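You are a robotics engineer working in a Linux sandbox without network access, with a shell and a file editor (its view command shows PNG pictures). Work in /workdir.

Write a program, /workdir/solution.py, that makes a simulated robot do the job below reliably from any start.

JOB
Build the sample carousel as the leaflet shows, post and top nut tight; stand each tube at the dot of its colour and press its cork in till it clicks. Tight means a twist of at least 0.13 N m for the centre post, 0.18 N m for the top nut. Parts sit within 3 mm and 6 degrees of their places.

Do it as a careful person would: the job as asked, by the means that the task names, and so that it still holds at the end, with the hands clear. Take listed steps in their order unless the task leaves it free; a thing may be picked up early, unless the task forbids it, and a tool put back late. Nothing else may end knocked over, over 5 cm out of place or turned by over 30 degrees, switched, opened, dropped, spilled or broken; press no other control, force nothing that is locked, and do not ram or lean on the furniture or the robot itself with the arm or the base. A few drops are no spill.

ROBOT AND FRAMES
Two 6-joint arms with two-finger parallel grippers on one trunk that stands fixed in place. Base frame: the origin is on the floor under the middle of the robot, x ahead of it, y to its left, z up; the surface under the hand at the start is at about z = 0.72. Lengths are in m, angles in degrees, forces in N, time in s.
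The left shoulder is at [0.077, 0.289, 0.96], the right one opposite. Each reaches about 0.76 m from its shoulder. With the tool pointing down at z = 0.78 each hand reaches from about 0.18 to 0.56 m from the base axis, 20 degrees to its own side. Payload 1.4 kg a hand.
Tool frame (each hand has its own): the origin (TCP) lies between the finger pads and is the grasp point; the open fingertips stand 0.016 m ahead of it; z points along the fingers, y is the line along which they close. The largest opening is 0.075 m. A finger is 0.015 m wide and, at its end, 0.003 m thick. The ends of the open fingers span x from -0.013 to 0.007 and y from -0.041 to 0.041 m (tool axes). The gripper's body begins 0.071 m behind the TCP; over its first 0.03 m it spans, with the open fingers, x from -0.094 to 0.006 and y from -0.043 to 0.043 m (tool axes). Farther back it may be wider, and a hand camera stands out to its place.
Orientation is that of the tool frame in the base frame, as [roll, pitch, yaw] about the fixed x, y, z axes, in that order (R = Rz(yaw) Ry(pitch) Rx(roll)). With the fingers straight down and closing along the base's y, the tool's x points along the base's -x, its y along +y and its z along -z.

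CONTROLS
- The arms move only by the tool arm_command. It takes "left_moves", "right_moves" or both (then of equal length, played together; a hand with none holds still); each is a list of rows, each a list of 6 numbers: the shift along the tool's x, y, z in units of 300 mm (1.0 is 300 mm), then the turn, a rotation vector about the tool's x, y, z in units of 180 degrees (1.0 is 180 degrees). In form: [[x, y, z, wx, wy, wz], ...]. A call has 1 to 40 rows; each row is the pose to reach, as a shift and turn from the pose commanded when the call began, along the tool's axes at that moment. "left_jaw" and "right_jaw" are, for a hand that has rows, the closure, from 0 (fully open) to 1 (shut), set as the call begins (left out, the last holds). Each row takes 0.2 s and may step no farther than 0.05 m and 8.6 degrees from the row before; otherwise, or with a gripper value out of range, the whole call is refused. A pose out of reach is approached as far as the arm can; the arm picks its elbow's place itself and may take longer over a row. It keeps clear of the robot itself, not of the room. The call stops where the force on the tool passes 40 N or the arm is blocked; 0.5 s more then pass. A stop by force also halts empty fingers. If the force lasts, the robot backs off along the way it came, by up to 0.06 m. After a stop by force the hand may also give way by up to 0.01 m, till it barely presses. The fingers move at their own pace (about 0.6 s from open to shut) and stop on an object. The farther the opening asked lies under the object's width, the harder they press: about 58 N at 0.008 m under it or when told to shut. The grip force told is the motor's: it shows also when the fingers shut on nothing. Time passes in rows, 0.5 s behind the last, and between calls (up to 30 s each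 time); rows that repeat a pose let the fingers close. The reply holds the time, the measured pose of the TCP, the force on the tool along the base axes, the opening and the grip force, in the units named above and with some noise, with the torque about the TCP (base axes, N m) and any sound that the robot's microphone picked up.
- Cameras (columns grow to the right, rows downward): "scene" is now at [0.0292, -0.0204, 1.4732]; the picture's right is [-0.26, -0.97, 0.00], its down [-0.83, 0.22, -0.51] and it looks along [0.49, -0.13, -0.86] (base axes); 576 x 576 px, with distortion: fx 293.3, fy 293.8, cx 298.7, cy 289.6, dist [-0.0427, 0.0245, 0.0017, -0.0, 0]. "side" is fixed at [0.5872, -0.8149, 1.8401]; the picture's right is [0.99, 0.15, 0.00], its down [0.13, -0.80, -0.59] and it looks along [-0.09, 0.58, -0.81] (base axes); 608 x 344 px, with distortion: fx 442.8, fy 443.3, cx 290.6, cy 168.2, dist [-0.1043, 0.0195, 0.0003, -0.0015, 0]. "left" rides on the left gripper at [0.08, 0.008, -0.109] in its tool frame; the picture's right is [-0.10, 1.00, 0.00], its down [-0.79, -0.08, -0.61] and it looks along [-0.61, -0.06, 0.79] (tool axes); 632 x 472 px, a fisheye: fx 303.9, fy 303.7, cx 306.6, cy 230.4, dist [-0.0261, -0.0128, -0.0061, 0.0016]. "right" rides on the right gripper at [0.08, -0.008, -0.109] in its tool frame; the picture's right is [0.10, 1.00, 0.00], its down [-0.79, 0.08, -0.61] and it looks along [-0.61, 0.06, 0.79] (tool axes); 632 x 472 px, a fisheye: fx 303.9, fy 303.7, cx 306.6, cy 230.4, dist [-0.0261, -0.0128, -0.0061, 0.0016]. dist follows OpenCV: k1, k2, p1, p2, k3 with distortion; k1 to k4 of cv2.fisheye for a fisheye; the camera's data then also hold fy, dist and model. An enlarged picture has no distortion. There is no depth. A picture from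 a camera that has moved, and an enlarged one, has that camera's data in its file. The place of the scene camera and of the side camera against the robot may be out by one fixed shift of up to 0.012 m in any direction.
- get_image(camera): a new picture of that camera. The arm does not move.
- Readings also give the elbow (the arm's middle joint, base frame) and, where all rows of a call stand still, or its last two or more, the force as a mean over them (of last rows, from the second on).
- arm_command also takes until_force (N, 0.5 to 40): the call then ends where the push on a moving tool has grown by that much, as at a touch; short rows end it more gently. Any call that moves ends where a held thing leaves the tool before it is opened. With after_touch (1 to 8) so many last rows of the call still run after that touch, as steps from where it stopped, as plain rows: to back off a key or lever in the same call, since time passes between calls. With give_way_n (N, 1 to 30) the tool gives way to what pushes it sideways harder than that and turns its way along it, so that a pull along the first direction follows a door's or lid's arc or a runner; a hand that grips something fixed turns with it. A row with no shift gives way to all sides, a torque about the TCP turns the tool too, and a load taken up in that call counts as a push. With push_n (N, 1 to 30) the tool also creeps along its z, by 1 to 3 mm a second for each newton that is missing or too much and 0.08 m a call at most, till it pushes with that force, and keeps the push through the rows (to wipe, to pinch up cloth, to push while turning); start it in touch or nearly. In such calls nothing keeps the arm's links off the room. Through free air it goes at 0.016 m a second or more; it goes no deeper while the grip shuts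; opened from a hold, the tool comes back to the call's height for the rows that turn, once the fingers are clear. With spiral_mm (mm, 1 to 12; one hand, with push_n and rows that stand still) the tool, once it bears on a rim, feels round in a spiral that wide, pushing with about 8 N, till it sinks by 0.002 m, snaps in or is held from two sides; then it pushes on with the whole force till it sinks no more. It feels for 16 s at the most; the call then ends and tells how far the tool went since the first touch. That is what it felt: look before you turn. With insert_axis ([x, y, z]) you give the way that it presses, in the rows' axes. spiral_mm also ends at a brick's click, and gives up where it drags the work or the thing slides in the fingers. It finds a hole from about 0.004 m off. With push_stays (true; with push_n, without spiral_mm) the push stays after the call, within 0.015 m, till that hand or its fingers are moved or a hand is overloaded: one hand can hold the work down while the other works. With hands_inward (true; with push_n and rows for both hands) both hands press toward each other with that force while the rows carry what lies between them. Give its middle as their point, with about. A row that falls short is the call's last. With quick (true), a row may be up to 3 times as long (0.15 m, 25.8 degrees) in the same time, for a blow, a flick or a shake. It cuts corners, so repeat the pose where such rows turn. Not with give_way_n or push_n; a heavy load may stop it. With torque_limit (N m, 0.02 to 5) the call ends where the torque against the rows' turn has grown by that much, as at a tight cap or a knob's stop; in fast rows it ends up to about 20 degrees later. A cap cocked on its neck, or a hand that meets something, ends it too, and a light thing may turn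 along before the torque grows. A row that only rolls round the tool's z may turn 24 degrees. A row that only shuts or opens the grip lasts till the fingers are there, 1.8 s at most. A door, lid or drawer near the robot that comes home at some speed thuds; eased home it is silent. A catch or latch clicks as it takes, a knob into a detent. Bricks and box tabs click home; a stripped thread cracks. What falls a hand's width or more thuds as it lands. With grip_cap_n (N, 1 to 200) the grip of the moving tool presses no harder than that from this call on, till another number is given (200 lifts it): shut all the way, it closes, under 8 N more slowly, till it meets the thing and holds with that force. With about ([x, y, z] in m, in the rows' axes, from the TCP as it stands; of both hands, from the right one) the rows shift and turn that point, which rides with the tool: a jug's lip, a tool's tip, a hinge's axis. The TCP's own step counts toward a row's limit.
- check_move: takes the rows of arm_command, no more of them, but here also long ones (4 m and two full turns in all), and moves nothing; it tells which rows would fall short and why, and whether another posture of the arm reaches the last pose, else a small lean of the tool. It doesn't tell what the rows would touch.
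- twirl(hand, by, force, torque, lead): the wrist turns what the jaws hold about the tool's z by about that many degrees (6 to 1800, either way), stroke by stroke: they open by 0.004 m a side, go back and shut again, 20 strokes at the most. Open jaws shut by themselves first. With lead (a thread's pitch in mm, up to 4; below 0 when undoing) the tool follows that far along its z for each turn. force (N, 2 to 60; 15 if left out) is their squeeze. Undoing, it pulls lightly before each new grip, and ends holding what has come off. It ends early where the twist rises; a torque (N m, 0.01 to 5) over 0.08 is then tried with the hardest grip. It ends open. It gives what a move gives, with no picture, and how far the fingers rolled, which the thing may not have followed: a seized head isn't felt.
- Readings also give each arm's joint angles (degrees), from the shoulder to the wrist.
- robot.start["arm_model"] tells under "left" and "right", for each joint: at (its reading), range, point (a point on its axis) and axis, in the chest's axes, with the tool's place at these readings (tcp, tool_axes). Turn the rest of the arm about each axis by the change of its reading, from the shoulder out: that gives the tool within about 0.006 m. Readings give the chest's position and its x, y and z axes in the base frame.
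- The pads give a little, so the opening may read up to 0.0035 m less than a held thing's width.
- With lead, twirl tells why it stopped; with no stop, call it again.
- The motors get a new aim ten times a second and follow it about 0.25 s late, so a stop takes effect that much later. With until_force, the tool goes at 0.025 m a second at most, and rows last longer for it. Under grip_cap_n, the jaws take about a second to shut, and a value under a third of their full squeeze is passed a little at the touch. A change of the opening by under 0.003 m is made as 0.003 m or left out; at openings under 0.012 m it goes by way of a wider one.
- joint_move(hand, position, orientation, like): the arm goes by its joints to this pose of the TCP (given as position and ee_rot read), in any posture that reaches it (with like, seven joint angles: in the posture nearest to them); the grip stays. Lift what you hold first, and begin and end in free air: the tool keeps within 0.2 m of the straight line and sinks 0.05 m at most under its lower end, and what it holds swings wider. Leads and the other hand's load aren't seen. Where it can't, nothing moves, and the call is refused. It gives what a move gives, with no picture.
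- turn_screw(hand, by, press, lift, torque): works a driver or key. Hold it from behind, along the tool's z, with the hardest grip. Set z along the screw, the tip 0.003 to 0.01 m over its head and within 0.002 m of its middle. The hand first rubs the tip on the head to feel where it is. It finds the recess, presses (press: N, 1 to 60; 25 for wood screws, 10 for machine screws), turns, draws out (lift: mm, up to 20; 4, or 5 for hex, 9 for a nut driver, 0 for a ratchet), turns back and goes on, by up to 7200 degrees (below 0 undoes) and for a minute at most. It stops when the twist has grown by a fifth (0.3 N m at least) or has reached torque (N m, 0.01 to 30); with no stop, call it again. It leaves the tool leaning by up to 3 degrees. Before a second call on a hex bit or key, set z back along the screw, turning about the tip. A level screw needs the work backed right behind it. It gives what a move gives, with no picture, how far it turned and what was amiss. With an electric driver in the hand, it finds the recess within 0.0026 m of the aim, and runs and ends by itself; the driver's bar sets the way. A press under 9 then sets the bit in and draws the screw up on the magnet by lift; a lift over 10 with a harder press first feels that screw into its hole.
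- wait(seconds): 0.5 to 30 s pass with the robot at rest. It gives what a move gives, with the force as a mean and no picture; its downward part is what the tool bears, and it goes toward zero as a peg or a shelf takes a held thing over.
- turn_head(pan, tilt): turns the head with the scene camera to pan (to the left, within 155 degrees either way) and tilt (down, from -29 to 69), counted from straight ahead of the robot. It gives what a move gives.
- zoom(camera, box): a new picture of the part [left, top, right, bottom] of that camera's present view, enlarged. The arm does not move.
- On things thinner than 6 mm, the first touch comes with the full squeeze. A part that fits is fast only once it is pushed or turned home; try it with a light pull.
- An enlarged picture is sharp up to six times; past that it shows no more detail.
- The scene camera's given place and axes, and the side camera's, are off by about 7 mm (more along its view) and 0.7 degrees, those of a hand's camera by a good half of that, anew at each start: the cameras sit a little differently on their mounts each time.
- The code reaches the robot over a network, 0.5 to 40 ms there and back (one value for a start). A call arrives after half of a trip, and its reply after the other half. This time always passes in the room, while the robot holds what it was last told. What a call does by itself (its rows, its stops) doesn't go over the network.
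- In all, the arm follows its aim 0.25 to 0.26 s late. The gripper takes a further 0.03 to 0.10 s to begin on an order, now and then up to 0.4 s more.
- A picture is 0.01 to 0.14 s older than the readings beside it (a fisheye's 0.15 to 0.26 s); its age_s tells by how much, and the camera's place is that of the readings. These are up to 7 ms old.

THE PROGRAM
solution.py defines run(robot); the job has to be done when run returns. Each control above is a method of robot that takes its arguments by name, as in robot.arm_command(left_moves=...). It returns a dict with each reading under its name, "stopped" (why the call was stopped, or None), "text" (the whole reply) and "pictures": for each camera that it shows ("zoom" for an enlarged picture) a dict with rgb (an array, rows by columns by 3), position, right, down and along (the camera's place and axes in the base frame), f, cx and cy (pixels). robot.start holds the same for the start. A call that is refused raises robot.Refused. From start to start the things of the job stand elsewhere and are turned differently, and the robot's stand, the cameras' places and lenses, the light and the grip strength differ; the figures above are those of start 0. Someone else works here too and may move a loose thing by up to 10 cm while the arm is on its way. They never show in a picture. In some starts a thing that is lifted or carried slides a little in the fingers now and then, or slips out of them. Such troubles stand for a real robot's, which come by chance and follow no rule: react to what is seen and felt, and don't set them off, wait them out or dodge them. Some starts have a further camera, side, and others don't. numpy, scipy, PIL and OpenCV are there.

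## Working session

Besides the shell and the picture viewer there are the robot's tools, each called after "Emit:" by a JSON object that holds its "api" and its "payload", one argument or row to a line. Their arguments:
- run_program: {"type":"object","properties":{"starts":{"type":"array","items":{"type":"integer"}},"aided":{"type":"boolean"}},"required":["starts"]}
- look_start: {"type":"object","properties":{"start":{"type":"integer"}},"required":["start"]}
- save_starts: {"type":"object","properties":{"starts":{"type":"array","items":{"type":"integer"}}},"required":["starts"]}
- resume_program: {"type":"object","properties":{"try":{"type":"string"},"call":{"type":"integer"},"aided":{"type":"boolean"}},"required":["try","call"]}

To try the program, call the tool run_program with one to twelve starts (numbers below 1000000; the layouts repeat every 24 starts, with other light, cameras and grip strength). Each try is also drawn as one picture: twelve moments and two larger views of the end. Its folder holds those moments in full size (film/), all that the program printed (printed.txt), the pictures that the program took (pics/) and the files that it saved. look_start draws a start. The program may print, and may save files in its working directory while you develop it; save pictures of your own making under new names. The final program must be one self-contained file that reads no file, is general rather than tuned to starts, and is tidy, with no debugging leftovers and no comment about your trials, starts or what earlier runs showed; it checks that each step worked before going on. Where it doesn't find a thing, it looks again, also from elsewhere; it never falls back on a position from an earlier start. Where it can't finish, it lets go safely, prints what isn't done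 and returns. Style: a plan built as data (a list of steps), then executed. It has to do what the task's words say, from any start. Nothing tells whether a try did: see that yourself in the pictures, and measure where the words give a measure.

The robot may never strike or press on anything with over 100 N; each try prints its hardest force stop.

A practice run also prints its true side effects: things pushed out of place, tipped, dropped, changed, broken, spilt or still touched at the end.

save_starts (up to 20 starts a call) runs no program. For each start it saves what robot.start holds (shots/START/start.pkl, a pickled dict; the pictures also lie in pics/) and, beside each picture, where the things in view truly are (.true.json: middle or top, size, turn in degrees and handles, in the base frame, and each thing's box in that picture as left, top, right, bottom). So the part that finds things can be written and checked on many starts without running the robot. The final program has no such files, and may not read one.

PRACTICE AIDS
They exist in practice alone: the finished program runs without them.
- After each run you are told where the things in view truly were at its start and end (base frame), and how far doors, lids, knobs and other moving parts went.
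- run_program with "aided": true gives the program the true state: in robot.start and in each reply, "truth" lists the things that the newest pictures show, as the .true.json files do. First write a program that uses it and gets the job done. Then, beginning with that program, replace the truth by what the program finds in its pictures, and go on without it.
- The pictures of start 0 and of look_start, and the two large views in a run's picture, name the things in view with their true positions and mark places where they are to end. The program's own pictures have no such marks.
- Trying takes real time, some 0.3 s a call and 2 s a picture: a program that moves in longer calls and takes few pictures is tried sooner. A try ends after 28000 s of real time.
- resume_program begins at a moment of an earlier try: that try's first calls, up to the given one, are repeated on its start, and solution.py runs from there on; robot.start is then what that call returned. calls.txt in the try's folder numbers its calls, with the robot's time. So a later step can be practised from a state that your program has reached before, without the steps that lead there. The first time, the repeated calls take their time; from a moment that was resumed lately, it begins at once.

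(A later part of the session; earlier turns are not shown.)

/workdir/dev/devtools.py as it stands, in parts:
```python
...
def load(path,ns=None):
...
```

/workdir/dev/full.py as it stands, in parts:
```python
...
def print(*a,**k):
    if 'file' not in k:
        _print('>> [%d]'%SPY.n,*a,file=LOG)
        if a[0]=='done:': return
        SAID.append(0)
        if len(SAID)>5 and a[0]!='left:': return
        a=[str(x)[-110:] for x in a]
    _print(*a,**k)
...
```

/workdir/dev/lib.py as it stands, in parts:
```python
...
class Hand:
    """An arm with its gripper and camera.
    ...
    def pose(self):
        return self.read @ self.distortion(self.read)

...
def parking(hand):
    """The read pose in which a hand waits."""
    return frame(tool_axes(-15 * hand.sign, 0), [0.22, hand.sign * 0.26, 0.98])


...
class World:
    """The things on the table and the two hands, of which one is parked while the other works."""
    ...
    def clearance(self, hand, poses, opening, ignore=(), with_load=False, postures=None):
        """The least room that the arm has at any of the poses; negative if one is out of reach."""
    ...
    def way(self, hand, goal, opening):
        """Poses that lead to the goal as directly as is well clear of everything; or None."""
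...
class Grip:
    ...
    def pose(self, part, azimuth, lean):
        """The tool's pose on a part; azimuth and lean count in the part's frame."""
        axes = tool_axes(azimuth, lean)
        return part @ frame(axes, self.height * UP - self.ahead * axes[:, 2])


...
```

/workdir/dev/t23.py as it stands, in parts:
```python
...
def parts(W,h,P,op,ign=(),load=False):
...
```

Emit:
{"api": "run_program", "payload": {
  "starts": [72,73,74,75,76,77,78,79,80,81,82,83]
}}

```text
start 72: the program ran to its end; ended at 1508 s after 995 calls; force stops 0; side effects: none; picture: runs/028_start72/film.png
truly, at the start (base frame, m): carousel base middle [0.472, -0.131, 0.736], turned -135.0 degrees; tube disc middle [0.252, -0.338, 0.729], turned -111.0 degrees; mint tube middle [0.681, 0.015, 0.771], turned -135.0 degrees; chamomile tube middle [0.66, 0.073, 0.771], turned -135.0 degrees; hibiscus tube middle [0.717, 0.05, 0.771], turned -135.0 degrees; lavender tube middle [0.555, 0.161, 0.767], turned 76.0 degrees; marigold tube middle [0.762, 0.201, 0.767], turned -159.0 degrees; cornflower tube middle [0.646, -0.02, 0.771], turned -135.0 degrees; rose tube middle [0.598, 0.063, 0.768], turned 114.0 degrees; centre post middle [0.429, -0.287, 0.731], turned -93.0 degrees; top nut middle [0.368, -0.043, 0.737], turned 107.0 degrees; cork middle [0.584, 0.118, 0.733], turned -125.0 degrees; cork middle [0.514, 0.097, 0.733], turned 130.0 degrees; cork middle [0.515, 0.01, 0.733], turned -151.0 degrees; cork middle [0.402, 0.054, 0.733], turned -63.0 degrees; cork middle [0.36, -0.232, 0.733], turned -50.0 degrees
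truly, at the end (base frame, m): carousel base middle [0.467, -0.128, 0.736], turned -166.0 degrees; tube disc middle [0.467, -0.128, 0.799], turned -166.0 degrees; mint tube middle [0.455, -0.078, 0.777], turned 169.0 degrees; chamomile tube middle [0.421, -0.106, 0.777], turned 166.0 degrees; hibiscus tube middle [0.42, -0.151, 0.777], turned 148.0 degrees; lavender tube middle [0.456, -0.179, 0.777], turned -47.0 degrees; marigold tube middle [0.5, -0.169, 0.777], turned 95.0 degrees; cornflower tube middle [0.519, -0.128, 0.777], turned 135.0 degrees; rose tube middle [0.499, -0.087, 0.777], turned 99.0 degrees; centre post middle [0.467, -0.128, 0.779], turned -26.0 degrees; top nut middle [0.467, -0.128, 0.825], turned -10.0 degrees; cork middle [0.455, -0.078, 0.826], turned -150.0 degrees; cork middle [0.421, -0.106, 0.826], turned 120.0 degrees; cork middle [0.499, -0.087, 0.826], turned 149.0 degrees; cork middle [0.456, -0.179, 0.826], turned -103.0 degrees; cork middle [0.519, -0.128, 0.826], turned -63.0 degrees
left: 0

start 73: the program ran to its end; ended at 1558 s after 1030 calls; force stops 0; side effects: none; picture: runs/028_start73/film.png
truly, at the start (base frame, m): carousel base middle [0.494, 0.028, 0.736], turned -46.0 degrees; tube disc middle [0.28, -0.166, 0.729], turned -117.0 degrees; mint tube middle [0.653, 0.139, 0.771], turned -135.0 degrees; chamomile tube middle [0.585, 0.276, 0.767], turned -91.0 degrees; hibiscus tube middle [0.735, 0.159, 0.767], turned -42.0 degrees; lavender tube middle [0.645, 0.263, 0.767], turned -138.0 degrees; marigold tube middle [0.796, 0.283, 0.767], turned 121.0 degrees; cornflower tube middle [0.617, 0.104, 0.771], turned -135.0 degrees; rose tube middle [0.533, 0.22, 0.767], turned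 -14.0 degrees; centre post middle [0.385, 0.111, 0.731], turned -112.0 degrees; top nut middle [0.393, -0.077, 0.737], turned 129.0 degrees; cork middle [0.529, 0.315, 0.733], turned -37.0 degrees; cork middle [0.459, 0.233, 0.733], turned -97.0 degrees; cork middle [0.423, 0.185, 0.733], turned -139.0 degrees; cork middle [0.344, 0.164, 0.733], turned -101.0 degrees; cork middle [0.311, 0.061, 0.733], turned -125.0 degrees
truly, at the end (base frame, m): carousel base middle [0.497, 0.025, 0.736], turned -47.0 degrees; tube disc middle [0.496, 0.025, 0.799], turned -150.0 degrees; mint tube middle [0.458, -0.01, 0.777], turned -167.0 degrees; chamomile tube middle [0.501, -0.027, 0.777], turned -156.0 degrees; hibiscus tube middle [0.54, -0.005, 0.777], turned 1.0 degrees; lavender tube middle [0.547, 0.04, 0.777], turned -139.0 degrees; marigold tube middle [0.516, 0.073, 0.778], turned 100.0 degrees; cornflower tube middle [0.471, 0.07, 0.777], turned -149.0 degrees; rose tube middle [0.445, 0.033, 0.777], turned -38.0 degrees; centre post middle [0.497, 0.025, 0.779], turned 2.0 degrees; top nut middle [0.497, 0.025, 0.825], turned 115.0 degrees; cork middle [0.501, -0.027, 0.826], turned -54.0 degrees; cork middle [0.54, -0.005, 0.826], turned -120.0 degrees; cork middle [0.445, 0.033, 0.826], turned -172.0 degrees; cork middle [0.547, 0.04, 0.826], turned -124.0 degrees; cork middle [0.471, 0.07, 0.826], turned -108.0 degrees
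trouble with 'press a cork into the green tube': the cork is not seen where it should be
trouble with 'press a cork into the purple tube': the base is not seen where it should be
left: 0

start 74: the program ran to its end; ended at 1474 s after 982 calls; force stops 0; side effects: none; picture: runs/028_start74/film.png
truly, at the start (base frame, m): carousel base middle [0.525, -0.05, 0.736], turned -90.0 degrees; tube disc middle [0.513, -0.352, 0.729], turned -100.0 degrees; mint tube middle [0.578, 0.139, 0.771], turned -88.0 degrees; chamomile tube middle [0.452, 0.197, 0.767], turned -138.0 degrees; hibiscus tube middle [0.576, 0.189, 0.771], turned -88.0 degrees; lavender tube middle [0.442, 0.308, 0.767], turned -22.0 degrees; marigold tube middle [0.538, 0.355, 0.767], turned -162.0 degrees; cornflower tube middle [0.579, 0.089, 0.771], turned -88.0 degrees; rose tube middle [0.431, 0.108, 0.767], turned 122.0 degrees; centre post middle [0.455, -0.204, 0.731], turned 148.0 degrees; top nut middle [0.546, -0.211, 0.737], turned 136.0 degrees; cork middle [0.399, 0.237, 0.733], turned 71.0 degrees; cork middle [0.379, 0.117, 0.733], turned 90.0 degrees; cork middle [0.357, 0.034, 0.733], turned -22.0 degrees; cork middle [0.398, -0.035, 0.733], turned -74.0 degrees; cork middle [0.38, -0.093, 0.733], turned 92.0 degrees
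truly, at the end (base frame, m): carousel base middle [0.532, -0.052, 0.736], turned -94.0 degrees; tube disc middle [0.531, -0.052, 0.799], turned -94.0 degrees; mint tube middle [0.479, -0.048, 0.777], turned -104.0 degrees; chamomile tube middle [0.496, -0.09, 0.777], turned -169.0 degrees; hibiscus tube middle [0.54, -0.103, 0.777], turned -71.0 degrees; lavender tube middle [0.577, -0.077, 0.777], turned -87.0 degrees; marigold tube middle [0.58, -0.033, 0.777], turned 75.0 degrees; cornflower tube middle [0.546, -0.002, 0.777], turned -97.0 degrees; rose tube middle [0.502, -0.009, 0.777], turned 112.0 degrees; centre post middle [0.532, -0.052, 0.779], turned 118.0 degrees; top nut middle [0.532, -0.052, 0.825], turned 120.0 degrees; cork middle [0.479, -0.048, 0.826], turned 39.0 degrees; cork middle [0.54, -0.103, 0.826], turned 53.0 degrees; cork middle [0.58, -0.033, 0.826], turned -39.0 degrees; cork middle [0.502, -0.009, 0.826], turned -45.0 degrees; cork middle [0.546, -0.002, 0.826], turned 92.0 degrees
left: 0

start 75: the program ran to its end; ended at 310 s after 229 calls; force stops 6, the hardest at 40 N; side effects: none; picture: runs/028_start75/film.png
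truly, at the start (base frame, m): carousel base middle [0.475, 0.0, 0.736], turned -90.0 degrees; tube disc middle [0.445, -0.307, 0.729], turned -85.0 degrees; mint tube middle [0.555, 0.181, 0.767], turned -81.0 degrees; chamomile tube middle [0.405, 0.213, 0.767], turned 2.0 degrees; hibiscus tube middle [0.554, 0.249, 0.767], turned -69.0 degrees; lavender tube middle [0.457, 0.285, 0.771], turned -90.0 degrees; marigold tube middle [0.522, 0.384, 0.767], turned 128.0 degrees; cornflower tube middle [0.525, 0.125, 0.767], turned 72.0 degrees; rose tube middle [0.457, 0.185, 0.771], turned -90.0 degrees; centre post middle [0.5, -0.156, 0.731], turned -128.0 degrees; top nut middle [0.429, -0.168, 0.737], turned 13.0 degrees; cork middle [0.353, 0.269, 0.733], turned -139.0 degrees; cork middle [0.345, 0.181, 0.733], turned -176.0 degrees; cork middle [0.335, 0.124, 0.733], turned -167.0 degrees; cork middle [0.325, 0.053, 0.733], turned 13.0 degrees; cork middle [0.341, -0.047, 0.733], turned 174.0 degrees
truly, at the end (base frame, m): carousel base middle [0.468, -0.005, 0.736], turned -90.0 degrees; tube disc middle [0.445, -0.307, 0.729], turned -85.0 degrees; mint tube middle [0.555, 0.181, 0.767], turned -81.0 degrees; chamomile tube middle [0.405, 0.213, 0.767], turned 2.0 degrees; hibiscus tube middle [0.554, 0.249, 0.767], turned -69.0 degrees; lavender tube middle [0.457, 0.285, 0.771], turned -90.0 degrees; marigold tube middle [0.522, 0.384, 0.767], turned 128.0 degrees; cornflower tube middle [0.525, 0.125, 0.767], turned 72.0 degrees; rose tube middle [0.457, 0.185, 0.771], turned -90.0 degrees; centre post middle [0.468, -0.005, 0.782], turned 112.0 degrees; top nut middle [0.429, -0.168, 0.737], turned 13.0 degrees; cork middle [0.353, 0.269, 0.733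], turned -139.0 degrees; cork middle [0.345, 0.181, 0.733], turned -176.0 degrees; cork middle [0.335, 0.124, 0.733], turned -167.0 degrees; cork middle [0.325, 0.053, 0.733], turned 13.0 degrees; cork middle [0.341, -0.047, 0.733], turned 174.0 degrees
ol passed its limit at 40 N (the readings are from after the stop); the commanded pose is now the measured one
ol passed its limit at 40 N (the readings are from after the stop); the commanded pose is now the measured one
ol passed its limit at 40 N (the readings are from after the stop); the commanded pose is now the measured one
ol passed its limit at 40 N (the readings are from after the stop); the commanded pose is now the measured one
ol passed its limit at 40 N (the readings are from after the stop); the commanded pose is now the measured one
left: crash     raise Trouble(f"no free way for the {hand.side} hand")
<run_path>.Trouble: no free way for the right hand

start 76: the program ran to its end; ended at 1667 s after 1043 calls; force stops 0; side effects: none; picture: runs/028_start76/film.png
truly, at the start (base frame, m): carousel base middle [0.45, -0.01, 0.736], turned -135.0 degrees; tube disc middle [0.234, -0.207, 0.729], turned -141.0 degrees; mint tube middle [0.617, 0.104, 0.771], turned -135.0 degrees; chamomile tube middle [0.595, 0.161, 0.771], turned -135.0 degrees; hibiscus tube middle [0.653, 0.139, 0.771], turned -135.0 degrees; lavender tube middle [0.527, 0.215, 0.767], turned 174.0 degrees; marigold tube middle [0.738, 0.217, 0.767], turned -74.0 degrees; cornflower tube middle [0.582, 0.069, 0.771], turned -135.0 degrees; rose tube middle [0.462, 0.149, 0.767], turned 42.0 degrees; centre post middle [0.371, -0.174, 0.731], turned -86.0 degrees; top nut middle [0.299, -0.076, 0.737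], turned -161.0 degrees; cork middle [0.462, 0.246, 0.733], turned 79.0 degrees; cork middle [0.424, 0.197, 0.733], turned 61.0 degrees; cork middle [0.348, 0.081, 0.733], turned -93.0 degrees; cork middle [0.29, 0.106, 0.733], turned 165.0 degrees; cork middle [0.293, 0.015, 0.733], turned 113.0 degrees
truly, at the end (base frame, m): carousel base middle [0.442, -0.013, 0.736], turned -159.0 degrees; tube disc middle [0.442, -0.013, 0.799], turned 149.0 degrees; mint tube middle [0.424, 0.035, 0.777], turned -158.0 degrees; chamomile tube middle [0.393, 0.003, 0.777], turned -159.0 degrees; hibiscus tube middle [0.4, -0.042, 0.777], turned -177.0 degrees; lavender tube middle [0.438, -0.065, 0.777], turned 129.0 degrees; marigold tube middle [0.48, -0.048, 0.777], turned 130.0 degrees; cornflower tube middle [0.494, -0.006, 0.777], turned -121.0 degrees; rose tube middle [0.469, 0.032, 0.777], turned 29.0 degrees; centre post middle [0.442, -0.013, 0.779], turned 66.0 degrees; top nut middle [0.442, -0.013, 0.825], turned 136.0 degrees; cork middle [0.424, 0.035, 0.826], turned 51.0 degrees; cork middle [0.438, -0.065, 0.826], turned 34.0 degrees; cork middle [0.469, 0.032, 0.826], turned -73.0 degrees; cork middle [0.48, -0.048, 0.826], turned -174.0 degrees; cork middle [0.494, -0.006, 0.826], turned 20.0 degrees
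trouble with 'stand the post on the base's stud': the post has slipped out of the fingers
trouble with 'stand the post on the base's stud': the post has slipped out of the fingers
left: 0

start 77: the program ran to its end; ended at 43 s after 26 calls; force stops 0; side effects: none; picture: runs/028_start77/film.png
truly, at the start (base frame, m): carousel base middle [0.442, -0.159, 0.736], turned -135.0 degrees; tube disc middle [0.232, -0.363, 0.729], turned -140.0 degrees; mint tube middle [0.608, -0.014, 0.771], turned -143.0 degrees; chamomile tube middle [0.508, 0.063, 0.767], turned -178.0 degrees; hibiscus tube middle [0.648, 0.017, 0.771], turned -143.0 degrees; lavender tube middle [0.533, 0.142, 0.767], turned 51.0 degrees; marigold tube middle [0.688, 0.047, 0.771], turned -143.0 degrees; cornflower tube middle [0.62, -0.091, 0.767], turned -133.0 degrees; rose tube middle [0.554, 0.016, 0.771], turned -143.0 degrees; centre post middle [0.359, -0.292, 0.731], turned -130.0 degrees; top nut middle [0.32, -0.253, 0.737], turned -69.0 degrees; cork middle [0.412, 0.076, 0.733], turned -51.0 degrees; cork middle [0.395, -0.014, 0.733], turned -74.0 degrees; cork middle [0.334, 0.003, 0.733], turned -37.0 degrees; cork middle [0.354, -0.049, 0.733], turned -125.0 degrees; cork middle [0.299, -0.077, 0.733], turned -162.0 degrees
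truly, at the end (base frame, m): carousel base middle [0.442, -0.159, 0.736], turned -135.0 degrees; tube disc middle [0.232, -0.363, 0.729], turned -140.0 degrees; mint tube middle [0.608, -0.014, 0.771], turned -143.0 degrees; chamomile tube middle [0.508, 0.063, 0.767], turned -178.0 degrees; hibiscus tube middle [0.648, 0.017, 0.771], turned -143.0 degrees; lavender tube middle [0.533, 0.142, 0.767], turned 51.0 degrees; marigold tube middle [0.688, 0.047, 0.771], turned -143.0 degrees; cornflower tube middle [0.62, -0.091, 0.767], turned -133.0 degrees; rose tube middle [0.554, 0.016, 0.771], turned -143.0 degrees; centre post middle [0.359, -0.292, 0.731], turned -130.0 degrees; top nut middle [0.32, -0.253, 0.737], turned -69.0 degrees; cork middle [0.412, 0.076, 0.733], turned -51.0 degrees; cork middle [0.395, -0.014, 0.733], turned -74.0 degrees; cork middle [0.334, 0.003, 0.733], turned -37.0 degrees; cork middle [0.354, -0.049, 0.733], turned -125.0 degrees; cork middle [0.299, -0.077, 0.733], turned -162.0 degrees
trouble with 'find the parts': the left hand finds no place from which to look at the base
trouble with 'find the parts': no free way for the left hand
trouble with 'find the parts': no free way for the left hand
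trouble with 'find the parts': no free way for the left hand
trouble with 'find the parts': no free way for the left hand
left: crash 
    raise Trouble(f"no free way for the {hand.side} hand")
<run_path>.Trouble: no free way for the left hand

start 78: the program ran to its end; ended at 1295 s after 846 calls; force stops 0; side effects: none; picture: runs/028_start78/film.png
truly, at the start (base frame, m): carousel base middle [0.425, -0.05, 0.736], turned -90.0 degrees; tube disc middle [0.425, -0.336, 0.729], turned -101.0 degrees; mint tube middle [0.488, 0.175, 0.771], turned -87.0 degrees; chamomile tube middle [0.36, 0.124, 0.767], turned -65.0 degrees; hibiscus tube middle [0.485, 0.225, 0.771], turned -87.0 degrees; lavender tube middle [0.367, 0.311, 0.767], turned -89.0 degrees; marigold tube middle [0.298, 0.297, 0.767], turned -116.0 degrees; cornflower tube middle [0.49, 0.125, 0.771], turned -87.0 degrees; rose tube middle [0.433, 0.147, 0.771], turned -87.0 degrees; centre post middle [0.475, -0.195, 0.731], turned -22.0 degrees; top nut middle [0.289, -0.119, 0.737], turned -80.0 degrees; cork middle [0.264, 0.238, 0.733], turned 136.0 degrees; cork middle [0.296, 0.09, 0.733], turned 124.0 degrees; cork middle [0.35, 0.076, 0.733], turned -180.0 degrees; cork middle [0.282, 0.002, 0.733], turned -87.0 degrees; cork middle [0.272, -0.066, 0.733], turned -121.0 degrees
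truly, at the end (base frame, m): carousel base middle [0.418, -0.052, 0.736], turned -95.0 degrees; tube disc middle [0.418, -0.052, 0.799], turned -44.0 degrees; mint tube middle [0.366, -0.048, 0.777], turned -113.0 degrees; chamomile tube middle [0.383, -0.089, 0.777], turned -73.0 degrees; hibiscus tube middle [0.426, -0.104, 0.777], turned -131.0 degrees; lavender tube middle [0.464, -0.079, 0.777], turned 142.0 degrees; marigold tube middle [0.467, -0.034, 0.777], turned -179.0 degrees; cornflower tube middle [0.434, -0.002, 0.777], turned -100.0 degrees; rose tube middle [0.39, -0.008, 0.777], turned -77.0 degrees; centre post middle [0.418, -0.052, 0.779], turned -130.0 degrees; top nut middle [0.418, -0.052, 0.825], turned -124.0 degrees; cork middle [0.366, -0.048, 0.826], turned 143.0 degrees; cork middle [0.426, -0.104, 0.826], turned 118.0 degrees; cork middle [0.39, -0.008, 0.826], turned 151.0 degrees; cork middle [0.467, -0.034, 0.826], turned 178.0 degrees; cork middle [0.434, -0.002, 0.826], turned -26.0 degrees
left: 0

start 79: the program ran to its end; ended at 1423 s after 908 calls; force stops 0; side effects: none; picture: runs/028_start79/film.png
truly, at the start (base frame, m): carousel base middle [0.425, -0.05, 0.736], turned -90.0 degrees; tube disc middle [0.403, -0.34, 0.729], turned -76.0 degrees; mint tube middle [0.463, 0.16, 0.771], turned -90.0 degrees; chamomile tube middle [0.323, 0.224, 0.767], turned 13.0 degrees; hibiscus tube middle [0.501, 0.203, 0.767], turned 157.0 degrees; lavender tube middle [0.381, 0.345, 0.767], turned 8.0 degrees; marigold tube middle [0.438, 0.363, 0.767], turned 145.0 degrees; cornflower tube middle [0.463, 0.11, 0.771], turned -90.0 degrees; rose tube middle [0.301, 0.058, 0.767], turned 109.0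 degrees; centre post middle [0.425, -0.2, 0.731], turned -62.0 degrees; top nut middle [0.365, -0.211, 0.737], turned -73.0 degrees; cork middle [0.265, 0.128, 0.733], turned 24.0 degrees; cork middle [0.349, 0.075, 0.733], turned -1.0 degrees; cork middle [0.262, 0.003, 0.733], turned 111.0 degrees; cork middle [0.299, -0.05, 0.733], turned -84.0 degrees; cork middle [0.251, -0.138, 0.733], turned 15.0 degrees
truly, at the end (base frame, m): carousel base middle [0.427, -0.045, 0.736], turned -95.0 degrees; tube disc middle [0.426, -0.044, 0.799], turned 60.0 degrees; mint tube middle [0.374, -0.04, 0.777], turned -136.0 degrees; chamomile tube middle [0.39, -0.082, 0.777], turned 1.0 degrees; hibiscus tube middle [0.434, -0.096, 0.777], turned 110.0 degrees; lavender tube middle [0.471, -0.071, 0.777], turned -80.0 degrees; marigold tube middle [0.475, -0.026, 0.777], turned 42.0 degrees; cornflower tube middle [0.443, 0.005, 0.778], turned -95.0 degrees; rose tube middle [0.398, -0.001, 0.777], turned 116.0 degrees; centre post middle [0.427, -0.045, 0.779], turned -118.0 degrees; top nut middle [0.427, -0.045, 0.825], turned -62.0 degrees; cork middle [0.39, -0.082, 0.826], turned 34.0 degrees; cork middle [0.443, 0.005, 0.826], turned 18.0 degrees; cork middle [0.475, -0.026, 0.826], turned 40.0 degrees; cork middle [0.398, -0.001, 0.826], turned 33.0 degrees; cork middle [0.471, -0.071, 0.826], turned 74.0 degrees
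left: 0

start 80: the program ran to its end; ended at 1471 s after 954 calls; force stops 0; side effects: none; picture: runs/028_start80/film.png
truly, at the start (base frame, m): carousel base middle [0.477, -0.053, 0.736], turned -135.0 degrees; tube disc middle [0.238, -0.262, 0.729], turned -143.0 degrees; mint tube middle [0.672, 0.036, 0.767], turned -145.0 degrees; chamomile tube middle [0.595, 0.191, 0.767], turned -125.0 degrees; hibiscus tube middle [0.708, 0.074, 0.767], turned -102.0 degrees; lavender tube middle [0.566, 0.236, 0.767], turned 122.0 degrees; marigold tube middle [0.738, 0.224, 0.767], turned 89.0 degrees; cornflower tube middle [0.617, 0.033, 0.771], turned -135.0 degrees; rose tube middle [0.595, 0.091, 0.771], turned -135.0 degrees; centre post middle [0.407, -0.17, 0.731], turned 98.0 degrees; top nut middle [0.314, -0.114, 0.737], turned 140.0 degrees; cork middle [0.449, 0.175, 0.733], turned 151.0 degrees; cork middle [0.509, 0.157, 0.733], turned -95.0 degrees; cork middle [0.419, 0.099, 0.733], turned -179.0 degrees; cork middle [0.355, 0.081, 0.733], turned 99.0 degrees; cork middle [0.301, 0.013, 0.733], turned 31.0 degrees
truly, at the end (base frame, m): carousel base middle [0.478, -0.054, 0.736], turned -139.0 degrees; tube disc middle [0.479, -0.054, 0.799], turned 168.0 degrees; mint tube middle [0.444, -0.015, 0.777], turned 115.0 degrees; chamomile tube middle [0.427, -0.056, 0.777], turned -150.0 degrees; hibiscus tube middle [0.448, -0.096, 0.777], turned 142.0 degrees; lavender tube middle [0.492, -0.104, 0.777], turned 55.0 degrees; marigold tube middle [0.526, -0.075, 0.778], turned -131.0 degrees; cornflower tube middle [0.525, -0.03, 0.777], turned -174.0 degrees; rose tube middle [0.489, -0.003, 0.777], turned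 -155.0 degrees; centre post middle [0.478, -0.054, 0.779], turned 55.0 degrees; top nut middle [0.478, -0.054, 0.825], turned 97.0 degrees; cork middle [0.427, -0.056, 0.826], turned 107.0 degrees; cork middle [0.448, -0.096, 0.826], turned -123.0 degrees; cork middle [0.489, -0.003, 0.826], turned 173.0 degrees; cork middle [0.525, -0.03, 0.826], turned 85.0 degrees; cork middle [0.526, -0.075, 0.826], turned -31.0 degrees
left: 0

start 81: the program ran to its end; ended at 58 s after 25 calls; force stops 0; side effects: none; picture: runs/028_start81/film.png
truly, at the start (base frame, m): carousel base middle [0.375, 0.15, 0.736], turned -90.0 degrees; tube disc middle [0.372, -0.122, 0.729], turned -94.0 degrees; mint tube middle [0.413, 0.36, 0.771], turned -90.0 degrees; chamomile tube middle [0.357, 0.385, 0.771], turned -90.0 degrees; hibiscus tube middle [0.413, 0.41, 0.771], turned -90.0 degrees; lavender tube middle [0.347, 0.513, 0.767], turned -82.0 degrees; marigold tube middle [0.288, 0.583, 0.767], turned -95.0 degrees; cornflower tube middle [0.413, 0.31, 0.771], turned -90.0 degrees; rose tube middle [0.357, 0.335, 0.771], turned -90.0 degrees; centre post middle [0.436, 0.011, 0.731], turned -139.0 degrees; top nut middle [0.336, 0.023, 0.737], turned -91.0 degrees; cork middle [0.286, 0.323, 0.733], turned 76.0 degrees; cork middle [0.297, 0.27, 0.733], turned 8.0 degrees; cork middle [0.209, 0.289, 0.733], turned -24.0 degrees; cork middle [0.241, 0.228, 0.733], turned -94.0 degrees; cork middle [0.248, 0.137, 0.733], turned -113.0 degrees
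truly, at the end (base frame, m): carousel base middle [0.375, 0.15, 0.736], turned -90.0 degrees; tube disc middle [0.372, -0.122, 0.729], turned -94.0 degrees; mint tube middle [0.413, 0.36, 0.771], turned -90.0 degrees; chamomile tube middle [0.357, 0.385, 0.771], turned -90.0 degrees; hibiscus tube middle [0.413, 0.41, 0.771], turned -90.0 degrees; lavender tube middle [0.347, 0.513, 0.767], turned -82.0 degrees; marigold tube middle [0.288, 0.583, 0.767], turned -95.0 degrees; cornflower tube middle [0.413, 0.31, 0.771], turned -90.0 degrees; rose tube middle [0.357, 0.335, 0.771], turned -90.0 degrees; centre post middle [0.436, 0.011, 0.731], turned -139.0 degrees; top nut middle [0.336, 0.023, 0.737], turned -91.0 degrees; cork middle [0.286, 0.323, 0.733], turned 76.0 degrees; cork middle [0.297, 0.27, 0.733], turned 8.0 degrees; cork middle [0.209, 0.289, 0.733], turned -24.0 degrees; cork middle [0.241, 0.228, 0.733], turned -94.0 degrees; cork middle [0.248, 0.137, 0.733], turned -113.0 degrees
trouble with 'find the parts': the left hand finds no place from which to look at the base
trouble with 'find the parts': no free way for the left hand
trouble with 'find the parts': no free way for the left hand
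trouble with 'find the parts': no free way for the left hand
trouble with 'find the parts': no free way for the left hand
left: crash 
    raise Trouble(f"no free way for the {hand.side} hand")
<run_path>.Trouble: no free way for the left hand

start 82: the program ran to its end; ended at 1568 s after 1007 calls; force stops 0; side effects: none; picture: runs/028_start82/film.png
truly, at the start (base frame, m): carousel base middle [0.525, -0.05, 0.736], turned -90.0 degrees; tube disc middle [0.502, -0.351, 0.729], turned -89.0 degrees; mint tube middle [0.576, 0.162, 0.771], turned -97.0 degrees; chamomile tube middle [0.523, 0.193, 0.771], turned -97.0 degrees; hibiscus tube middle [0.581, 0.212, 0.771], turned -97.0 degrees; lavender tube middle [0.454, 0.221, 0.767], turned 130.0 degrees; marigold tube middle [0.587, 0.261, 0.771], turned -97.0 degrees; cornflower tube middle [0.593, 0.075, 0.767], turned 106.0 degrees; rose tube middle [0.517, 0.144, 0.771], turned -97.0 degrees; centre post middle [0.599, -0.179, 0.758], turned -83.0 degrees; top nut middle [0.503, -0.212, 0.737], turned 140.0 degrees; cork middle [0.359, 0.152, 0.733], turned -140.0 degrees; cork middle [0.44, 0.116, 0.733], turned 6.0 degrees; cork middle [0.367, 0.063, 0.733], turned 85.0 degrees; cork middle [0.356, -0.034, 0.733], turned -78.0 degrees; cork middle [0.389, -0.136, 0.733], turned -179.0 degrees
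truly, at the end (base frame, m): carousel base middle [0.543, -0.049, 0.736], turned -91.0 degrees; tube disc middle [0.544, -0.048, 0.799], turned -40.0 degrees; mint tube middle [0.491, -0.048, 0.777], turned -104.0 degrees; chamomile tube middle [0.511, -0.088, 0.777], turned -113.0 degrees; hibiscus tube middle [0.554, -0.099, 0.777], turned -127.0 degrees; lavender tube middle [0.59, -0.072, 0.777], turned 63.0 degrees; marigold tube middle [0.591, -0.027, 0.777], turned -141.0 degrees; cornflower tube middle [0.556, 0.001, 0.777], turned 122.0 degrees; rose tube middle [0.512, -0.007, 0.777], turned -111.0 degrees; centre post middle [0.543, -0.049, 0.779], turned -55.0 degrees; top nut middle [0.543, -0.049, 0.825], turned 126.0 degrees; cork middle [0.491, -0.048, 0.826], turned -152.0 degrees; cork middle [0.591, -0.027, 0.826], turned -11.0 degrees; cork middle [0.554, -0.099, 0.826], turned 54.0 degrees; cork middle [0.556, 0.001, 0.826], turned -116.0 degrees; cork middle [0.512, -0.007, 0.826], turned -170.0 degrees
left: 0

start 83: the program ran to its end; ended at 1087 s after 659 calls; force stops 7, the hardest at 40 N; side effects: none; picture: runs/028_start83/film.png
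truly, at the start (base frame, m): carousel base middle [0.467, -0.135, 0.736], turned -134.0 degrees; tube disc middle [0.273, -0.301, 0.729], turned -136.0 degrees; mint tube middle [0.653, -0.002, 0.771], turned -135.0 degrees; chamomile tube middle [0.631, 0.055, 0.771], turned -135.0 degrees; hibiscus tube middle [0.728, 0.023, 0.767], turned -110.0 degrees; lavender tube middle [0.544, 0.185, 0.767], turned -77.0 degrees; marigold tube middle [0.651, 0.171, 0.767], turned -22.0 degrees; cornflower tube middle [0.617, -0.037, 0.771], turned -135.0 degrees; rose tube middle [0.572, 0.052, 0.767], turned 15.0 degrees; centre post middle [0.364, -0.224, 0.731], turned -69.0 degrees; top nut middle [0.409, 0.014, 0.737], turned 30.0 degrees; cork middle [0.598, 0.147, 0.733], turned -138.0 degrees; cork middle [0.494, 0.055, 0.733], turned -156.0 degrees; cork middle [0.429, 0.089, 0.733], turned 31.0 degrees; cork middle [0.353, -0.017, 0.733], turned 110.0 degrees; cork middle [0.279, -0.075, 0.733], turned -128.0 degrees
truly, at the end (base frame, m): carousel base middle [0.463, -0.135, 0.736], turned -145.0 degrees; tube disc middle [0.463, -0.136, 0.799], turned -94.0 degrees; mint tube middle [0.652, -0.002, 0.771], turned -135.0 degrees; chamomile tube middle [0.63, 0.056, 0.771], turned -135.0 degrees; hibiscus tube middle [0.728, 0.023, 0.767], turned -110.0 degrees; lavender tube middle [0.47, -0.186, 0.777], turned 145.0 degrees; marigold tube middle [0.508, -0.162, 0.777], turned -44.0 degrees; cornflower tube middle [0.487, -0.005, 0.733], turned -109.0 degrees; rose tube middle [0.478, -0.085, 0.777], turned 1.0 degrees; centre post middle [0.463, -0.135, 0.779], turned 134.0 degrees; top nut middle [0.463, -0.135, 0.825], turned -34.0 degrees; cork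 middle [0.598, 0.147, 0.733], turned -138.0 degrees; cork middle [0.494, 0.055, 0.733], turned -156.0 degrees; cork middle [0.429, 0.089, 0.733], turned 31.0 degrees; cork middle [0.354, -0.018, 0.733], turned 110.0 degrees; cork middle [0.279, -0.075, 0.733], turned -128.0 degrees
ol passed its limit at 40 N (the readings are from after the stop); the commanded pose is now the measured one
 the left hand: stopped in row 12 (left hand): the arm was blocked; the commanded pose is now the measured one
t hand: stopped in row 5 (left hand): the held thing left the tool; the commanded pose is now the measured one
ol passed its limit at 40 N (the readings are from after the stop); the commanded pose is now the measured one
ol passed its limit at 40 N (the readings are from after the stop); the commanded pose is now the measured one
left: crash l passed its limit at 40 N (the readings are from after the stop); the commanded pose is now the measured one
```

```bash
cd /workdir; awk 'NR%3==2{print $3}' /tmp/mem.log | sort -n | tail -1; awk 'NR%3==0' /tmp/mem.log | sed -n '30p;90p'; pkill -f mem.log; for s in 75 77 81 83 76 73; do echo "== $s"; grep -h '>>\|!!' runs/028_start$s/dev.log | grep -v "snap\|done:" | cut -c1-190 | head -14; done
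```

```text
1988
0 331 207 189 189 182 175 162 108 99 97 23 17 16 
0 208 190 189 182 175 162 137 129 128 23 17 16 16 
== 75
  [133 wait] !! {'stopped': 'stopped (right hand): the force on the tool passed its limit at 40 N (the readings are from after the stop); the commanded pose is now the measured one', 'stoppe
>> [133] trouble with 'stand the post on the base's stud': the right hand: stopped (right hand): the force on the tool passed its limit at 40 N (the readings are from after the stop); the co
  [137 arm_command] !! {'stopped': 'stopped in row 2 (right hand): the force on the tool passed its limit at 40 N (the readings are from after the stop); the commanded pose is now the measur
>> [137] trouble with 'stand the post on the base's stud': the right hand: stopped in row 2 (right hand): the force on the tool passed its limit at 40 N (the readings are from after the stop
  [141 arm_command] !! {'stopped': 'stopped in row 1 (right hand): the force on the tool passed its limit at 40 N (the readings are from after the stop); the commanded pose is now the measur
>> [141] trouble with 'stand the post on the base's stud': the right hand: stopped in row 1 (right hand): the force on the tool passed its limit at 40 N (the readings are from after the stop
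  [145 arm_command] !! {'stopped': 'stopped in row 3 (right hand): the force on the tool passed its limit at 40 N (the readings are from after the stop); the commanded pose is now the measur
>> [145] trouble with 'stand the post on the base's stud': the right hand: stopped in row 3 (right hand): the force on the tool passed its limit at 40 N (the readings are from after the stop
  [149 arm_command] !! {'stopped': 'stopped in row 2 (right hand): the force on the tool passed its limit at 40 N (the readings are from after the stop); the commanded pose is now the measur
>> [149] trouble with 'stand the post on the base's stud': the right hand: stopped in row 2 (right hand): the force on the tool passed its limit at 40 N (the readings are from after the stop
  [153 arm_command] !! {'stopped': 'stopped in row 2 (right hand): the force on the tool passed its limit at 40 N (the readings are from after the stop); the commanded pose is now the measur
>> [153] trouble with 'stand the post on the base's stud': the right hand: stopped in row 2 (right hand): the force on the tool passed its limit at 40 N (the readings are from after the stop
>> [209] trouble with 'tighten the post': something holds the right hand back
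  [211 arm_command] !! {'right hand out of reach, approached as far as the arm can': "row 1 (row 1: the arm can't take that pose from this posture; short by 0.0 m and 5.0 degrees)"}
== 77
>> [2] trouble with 'find the parts': the left hand finds no place from which to look at the base
>> [5] trouble with 'find the parts': no free way for the left hand
>> [8] trouble with 'find the parts': no free way for the left hand
>> [11] trouble with 'find the parts': no free way for the left hand
>> [14] trouble with 'find the parts': no free way for the left hand
>> [17] trouble with 'find the parts': no free way for the left hand
>> [20] trouble with 'find the parts': no free way for the left hand
>> [23] trouble with 'find the parts': no free way for the left hand
>> [26] left: crash Traceback (most recent call last):
== 81
>> [1] trouble with 'find the parts': the left hand finds no place from which to look at the base
>> [4] trouble with 'find the parts': no free way for the left hand
>> [7] trouble with 'find the parts': no free way for the left hand
>> [10] trouble with 'find the parts': no free way for the left hand
>> [13] trouble with 'find the parts': no free way for the left hand
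>> [16] trouble with 'find the parts': no free way for the left hand
>> [19] trouble with 'find the parts': no free way for the left hand
>> [22] trouble with 'find the parts': no free way for the left hand
>> [25] left: crash Traceback (most recent call last):
== 83
  [588 wait] !! {'stopped': 'stopped (left hand): the force on the tool passed its limit at 40 N (the readings are from after the stop); the commanded pose is now the measured one', 'stopped
>> [588] trouble with 'stand the blue tube at its dot': the left hand: stopped (left hand): the force on the tool passed its limit at 40 N (the readings are from after the stop); the command
  [591 arm_command] !! {'stopped': 'stopped in row 12 (left hand): the arm was blocked; the commanded pose is now the measured one', 'stopped in row 12 (left hand)': 'the arm was blocked; th
>> [591] trouble with 'stand the blue tube at its dot': the left hand: stopped in row 12 (left hand): the arm was blocked; the commanded pose is now the measured one
  [595 arm_command] !! {'stopped': 'stopped in row 5 (left hand): the held thing left the tool; the commanded pose is now the measured one', 'stopped in row 5 (left hand)': 'the held thing l
>> [595] trouble with 'stand the blue tube at its dot': the left hand: stopped in row 5 (left hand): the held thing left the tool; the commanded pose is now the measured one
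  [643 arm_command] !! {'stopped': 'stopped in row 2 (left hand): the force on the tool passed its limit at 40 N (the readings are from after the stop); the commanded pose is now the measure
>> [643] trouble with 'stand the yellow tube at its dot': the left hand: stopped in row 2 (left hand): the force on the tool passed its limit at 40 N (the readings are from after the stop); 
  [646 arm_command] !! {'stopped': 'stopped in row 2 (left hand): the force on the tool passed its limit at 40 N (the readings are from after the stop); the commanded pose is now the measure
>> [646] trouble with 'stand the yellow tube at its dot': the left hand: stopped in row 2 (left hand): the force on the tool passed its limit at 40 N (the readings are from after the stop); 
  [649 arm_command] !! {'stopped': 'stopped in row 2 (left hand): the force on the tool passed its limit at 40 N (the readings are from after the stop); the commanded pose is now the measure
>> [649] trouble with 'stand the yellow tube at its dot': the left hand: stopped in row 2 (left hand): the force on the tool passed its limit at 40 N (the readings are from after the stop); 
  [652 arm_command] !! {'stopped': 'stopped in row 2 (left hand): the force on the tool passed its limit at 40 N (the readings are from after the stop); the commanded pose is now the measure
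>> [652] trouble with 'stand the yellow tube at its dot': the left hand: stopped in row 2 (left hand): the force on the tool passed its limit at 40 N (the readings are from after the stop); 
== 76
  [97 arm_command] !! {'stopped': 'stopped in row 4 (right hand): the held thing left the tool; the commanded pose is now the measured one', 'stopped in row 4 (right hand)': 'the held thing 
>> [99] trouble with 'stand the post on the base's stud': the post has slipped out of the fingers
  [162 arm_command] !! {'stopped': 'stopped in row 4 (right hand): the held thing left the tool; the commanded pose is now the measured one', 'stopped in row 4 (right hand)': 'the held thing
>> [164] trouble with 'stand the post on the base's stud': the post has slipped out of the fingers
>> [1043] left: 0
== 73
>> [706] trouble with 'press a cork into the green tube': the cork is not seen where it should be
>> [851] trouble with 'press a cork into the purple tube': the base is not seen where it should be
>> [1030] left: 0
```

```bash
cd /workdir; head -30 runs/028_start77/dev.log | cut -c1-170; echo; head -24 runs/028_start81/dev.log | cut -c1-170
```

```text
== find nd the parts: call 0, t 0, real 0, cpu 0
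== trouble: call 2, t 0, real 21, cpu 16
>> [2] trouble with 'find the parts': the left hand finds no place from which to look at the base
 [2] withdraw left 0.0751
  [5] push 0 miss [0. 0. 0.] turn [0. 0. 0.] Fz 0.1 Tz 0.00 w 75.1
>> [5] trouble with 'find the parts': no free way for the left hand
 [5] withdraw left 0.0751
  [8] push 0 miss [0. 0. 0.] turn [0. 0. 0.] Fz 0.0 Tz -0.04 w 75.1
>> [8] trouble with 'find the parts': no free way for the left hand
 [8] withdraw left 0.0751
  [11] push 0 miss [0. 0. 0.] turn [0. 0. 0.] Fz -0.0 Tz -0.01 w 75.1
>> [11] trouble with 'find the parts': no free way for the left hand
 [11] withdraw left 0.0751
  [14] push 0 miss [0. 0. 0.] turn [0. 0. 0.] Fz -0.2 Tz 0.00 w 75.1
>> [14] trouble with 'find the parts': no free way for the left hand
 [14] withdraw left 0.0751
  [17] push 0 miss [0. 0. 0.] turn [0. 0. 0.] Fz -0.2 Tz -0.02 w 75.1
>> [17] trouble with 'find the parts': no free way for the left hand
 [17] withdraw left 0.0751
  [20] push 0 miss [0. 0. 0.] turn [0. 0. 0.] Fz -0.1 Tz 0.03 w 75.1
>> [20] trouble with 'find the parts': no free way for the left hand
 [20] withdraw left 0.0751
  [23] push 0 miss [0. 0. 0.] turn [0. 0. 0.] Fz 0.1 Tz 0.00 w 75.1
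>> [23] trouble with 'find the parts': no free way for the left hand
 [23] withdraw left 0.0751
  [26] push 0 miss [0. 0. 0.] turn [0. 0. 0.] Fz -0.1 Tz -0.04 w 75.1
Traceback (most recent call last):
  File "solution.py", line 2218, in run
    for h in W.hands: withdraw(W,h)
                      ~~~~~~~~^^^^^

== find nd the parts: call 0, t 0, real 0, cpu 0
== trouble: call 1, t 0, real 48, cpu 44
>> [1] trouble with 'find the parts': the left hand finds no place from which to look at the base
 [1] withdraw left 0.0751
  [4] push 0 miss [0. 0. 0.] turn [0. 0. 0.] Fz 0.1 Tz -0.01 w 75.1
>> [4] trouble with 'find the parts': no free way for the left hand
 [4] withdraw left 0.0751
  [7] push 0 miss [0. 0. 0.] turn [0. 0. 0.] Fz 0.1 Tz 0.03 w 75.1
>> [7] trouble with 'find the parts': no free way for the left hand
 [7] withdraw left 0.0751
  [10] push 0 miss [0. 0. 0.] turn [0. 0. 0.] Fz 0.0 Tz 0.00 w 75.1
>> [10] trouble with 'find the parts': no free way for the left hand
 [10] withdraw left 0.0751
  [13] push 0 miss [0. 0. 0.] turn [0. 0. 0.] Fz -0.2 Tz 0.00 w 75.1
>> [13] trouble with 'find the parts': no free way for the left hand
 [13] withdraw left 0.0751
  [16] push 0 miss [0. 0. 0.] turn [0. 0. 0.] Fz 0.5 Tz -0.02 w 75.1
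>> [16] trouble with 'find the parts': no free way for the left hand
 [16] withdraw left 0.0751
  [19] push 0 miss [0. 0. 0.] turn [0. 0. 0.] Fz 0.1 Tz 0.02 w 75.1
>> [19] trouble with 'find the parts': no free way for the left hand
 [19] withdraw left 0.0751
  [22] push 0 miss [0. 0. 0.] turn [0. 0. 0.] Fz -0.2 Tz 0.00 w 75.1
>> [22] trouble with 'find the parts': no free way for the left hand
```

```bash
cd /workdir/dev; cat > t45.py <<'E'
from t23 import *
for s in range(24):
    class R: start=pickle.load(open(f'/workdir/shots/{s}/start.pkl','rb'))
    W=World([Hand(R,k) for k in ('left','right')]); out=[]
    for h in W.hands:
        p=parts(W,h,h.pose,.075); c=W.clearance(h,[h.pose],.075); w=W.way(h,parking(h),.075)
        out.append('%s %s c %.0f %s %s'%(h.side[0],h.pose[:3,3].round(2),c*1e3,' '.join('%s %.0f'%kv for kv in p[0].items() if kv[1]<5),'' if w else 'NOWAY'))
    print(s,' | '.join(out))
E
python3 t45.py
```

```text
0 l [0.31 0.11 0.94] c 48   | r [ 0.29 -0.17  1.02] c -1000 slack 1 NOWAY
1 l [0.33 0.26 0.99] c 30   | r [ 0.27 -0.03  0.94] c 48  
2 l [0.3  0.14 1.01] c 52 slack 3  | r [ 0.37 -0.14  0.94] c 47  
3 l [0.3  0.16 0.98] c 52   | r [ 0.32 -0.09  0.94] c 48  
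4 l [0.32 0.23 0.99] c 52   | r [ 0.32 -0.09  0.94] c 47  
5 l [0.28 0.43 1.02] c -137 slack 3 fence -137 NOWAY | r [ 0.29 -0.17  1.  ] c 52  
6 l [0.29 0.17 1.  ] c 52   | r [ 0.3  -0.14  1.  ] c 52 slack 5 
7 l [0.35 0.19 0.94] c 48   | r [ 0.31 -0.13  1.01] c 52 slack 4 
8 l [0.34 0.19 0.94] c 47   | r [ 0.32 -0.09  0.94] c 48  
9 l [0.25 0.3  1.01] c -12 fence -12 NOWAY | r [0.27 0.01 0.94] c 37  
10 l [0.34 0.2  0.94] c 47   | r [ 0.3  -0.14  1.  ] c 52  
11 l [0.28 0.44 0.99] c -149 fence -149 NOWAY | r [ 0.36 -0.17  0.94] c 47  
12 l [0.3  0.16 1.  ] c 52   | r [ 0.26 -0.08  1.  ] c 52  
13 l [0.34 0.2  0.94] c 48   | r [ 0.36 -0.16  0.94] c 47  
14 l [0.34 0.19 0.94] c 48   | r [ 0.26 -0.08  1.01] c 52 slack 4 
15 l [0.31 0.12 1.  ] c 52 slack 5  | r [ 0.27 -0.07  1.  ] c 52  
16 l [0.31 0.24 1.01] c 52 slack 4  | r [ 0.27 -0.04  0.98] c 52  
17 l [0.27 0.45 1.02] c -154 slack 4 fence -154 NOWAY | r [ 0.28 -0.18  1.01] c 52 slack 5 
18 l [0.35 0.5  0.94] c -205 fence -205 NOWAY | r [ 0.39 -0.22  0.94] c 47  
19 l [0.28 0.18 1.01] c 52 slack 5  | r [ 0.37 -0.14  0.94] c 48  
20 l [0.36 0.16 0.94] c 47   | r [ 0.31 -0.12  0.97] c 52  
21 l [0.29 0.16 0.98] c 52   | r [ 0.31 -0.11  1.  ] c 52 slack 4 
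22 l [0.31 0.12 0.98] c 52   | r [ 0.32 -0.1   0.94] c 47  
23 l [0.32 0.1  0.94] c 47   | r [ 0.3  -0.15  1.02] c -1000 slack 2 NOWAY
```

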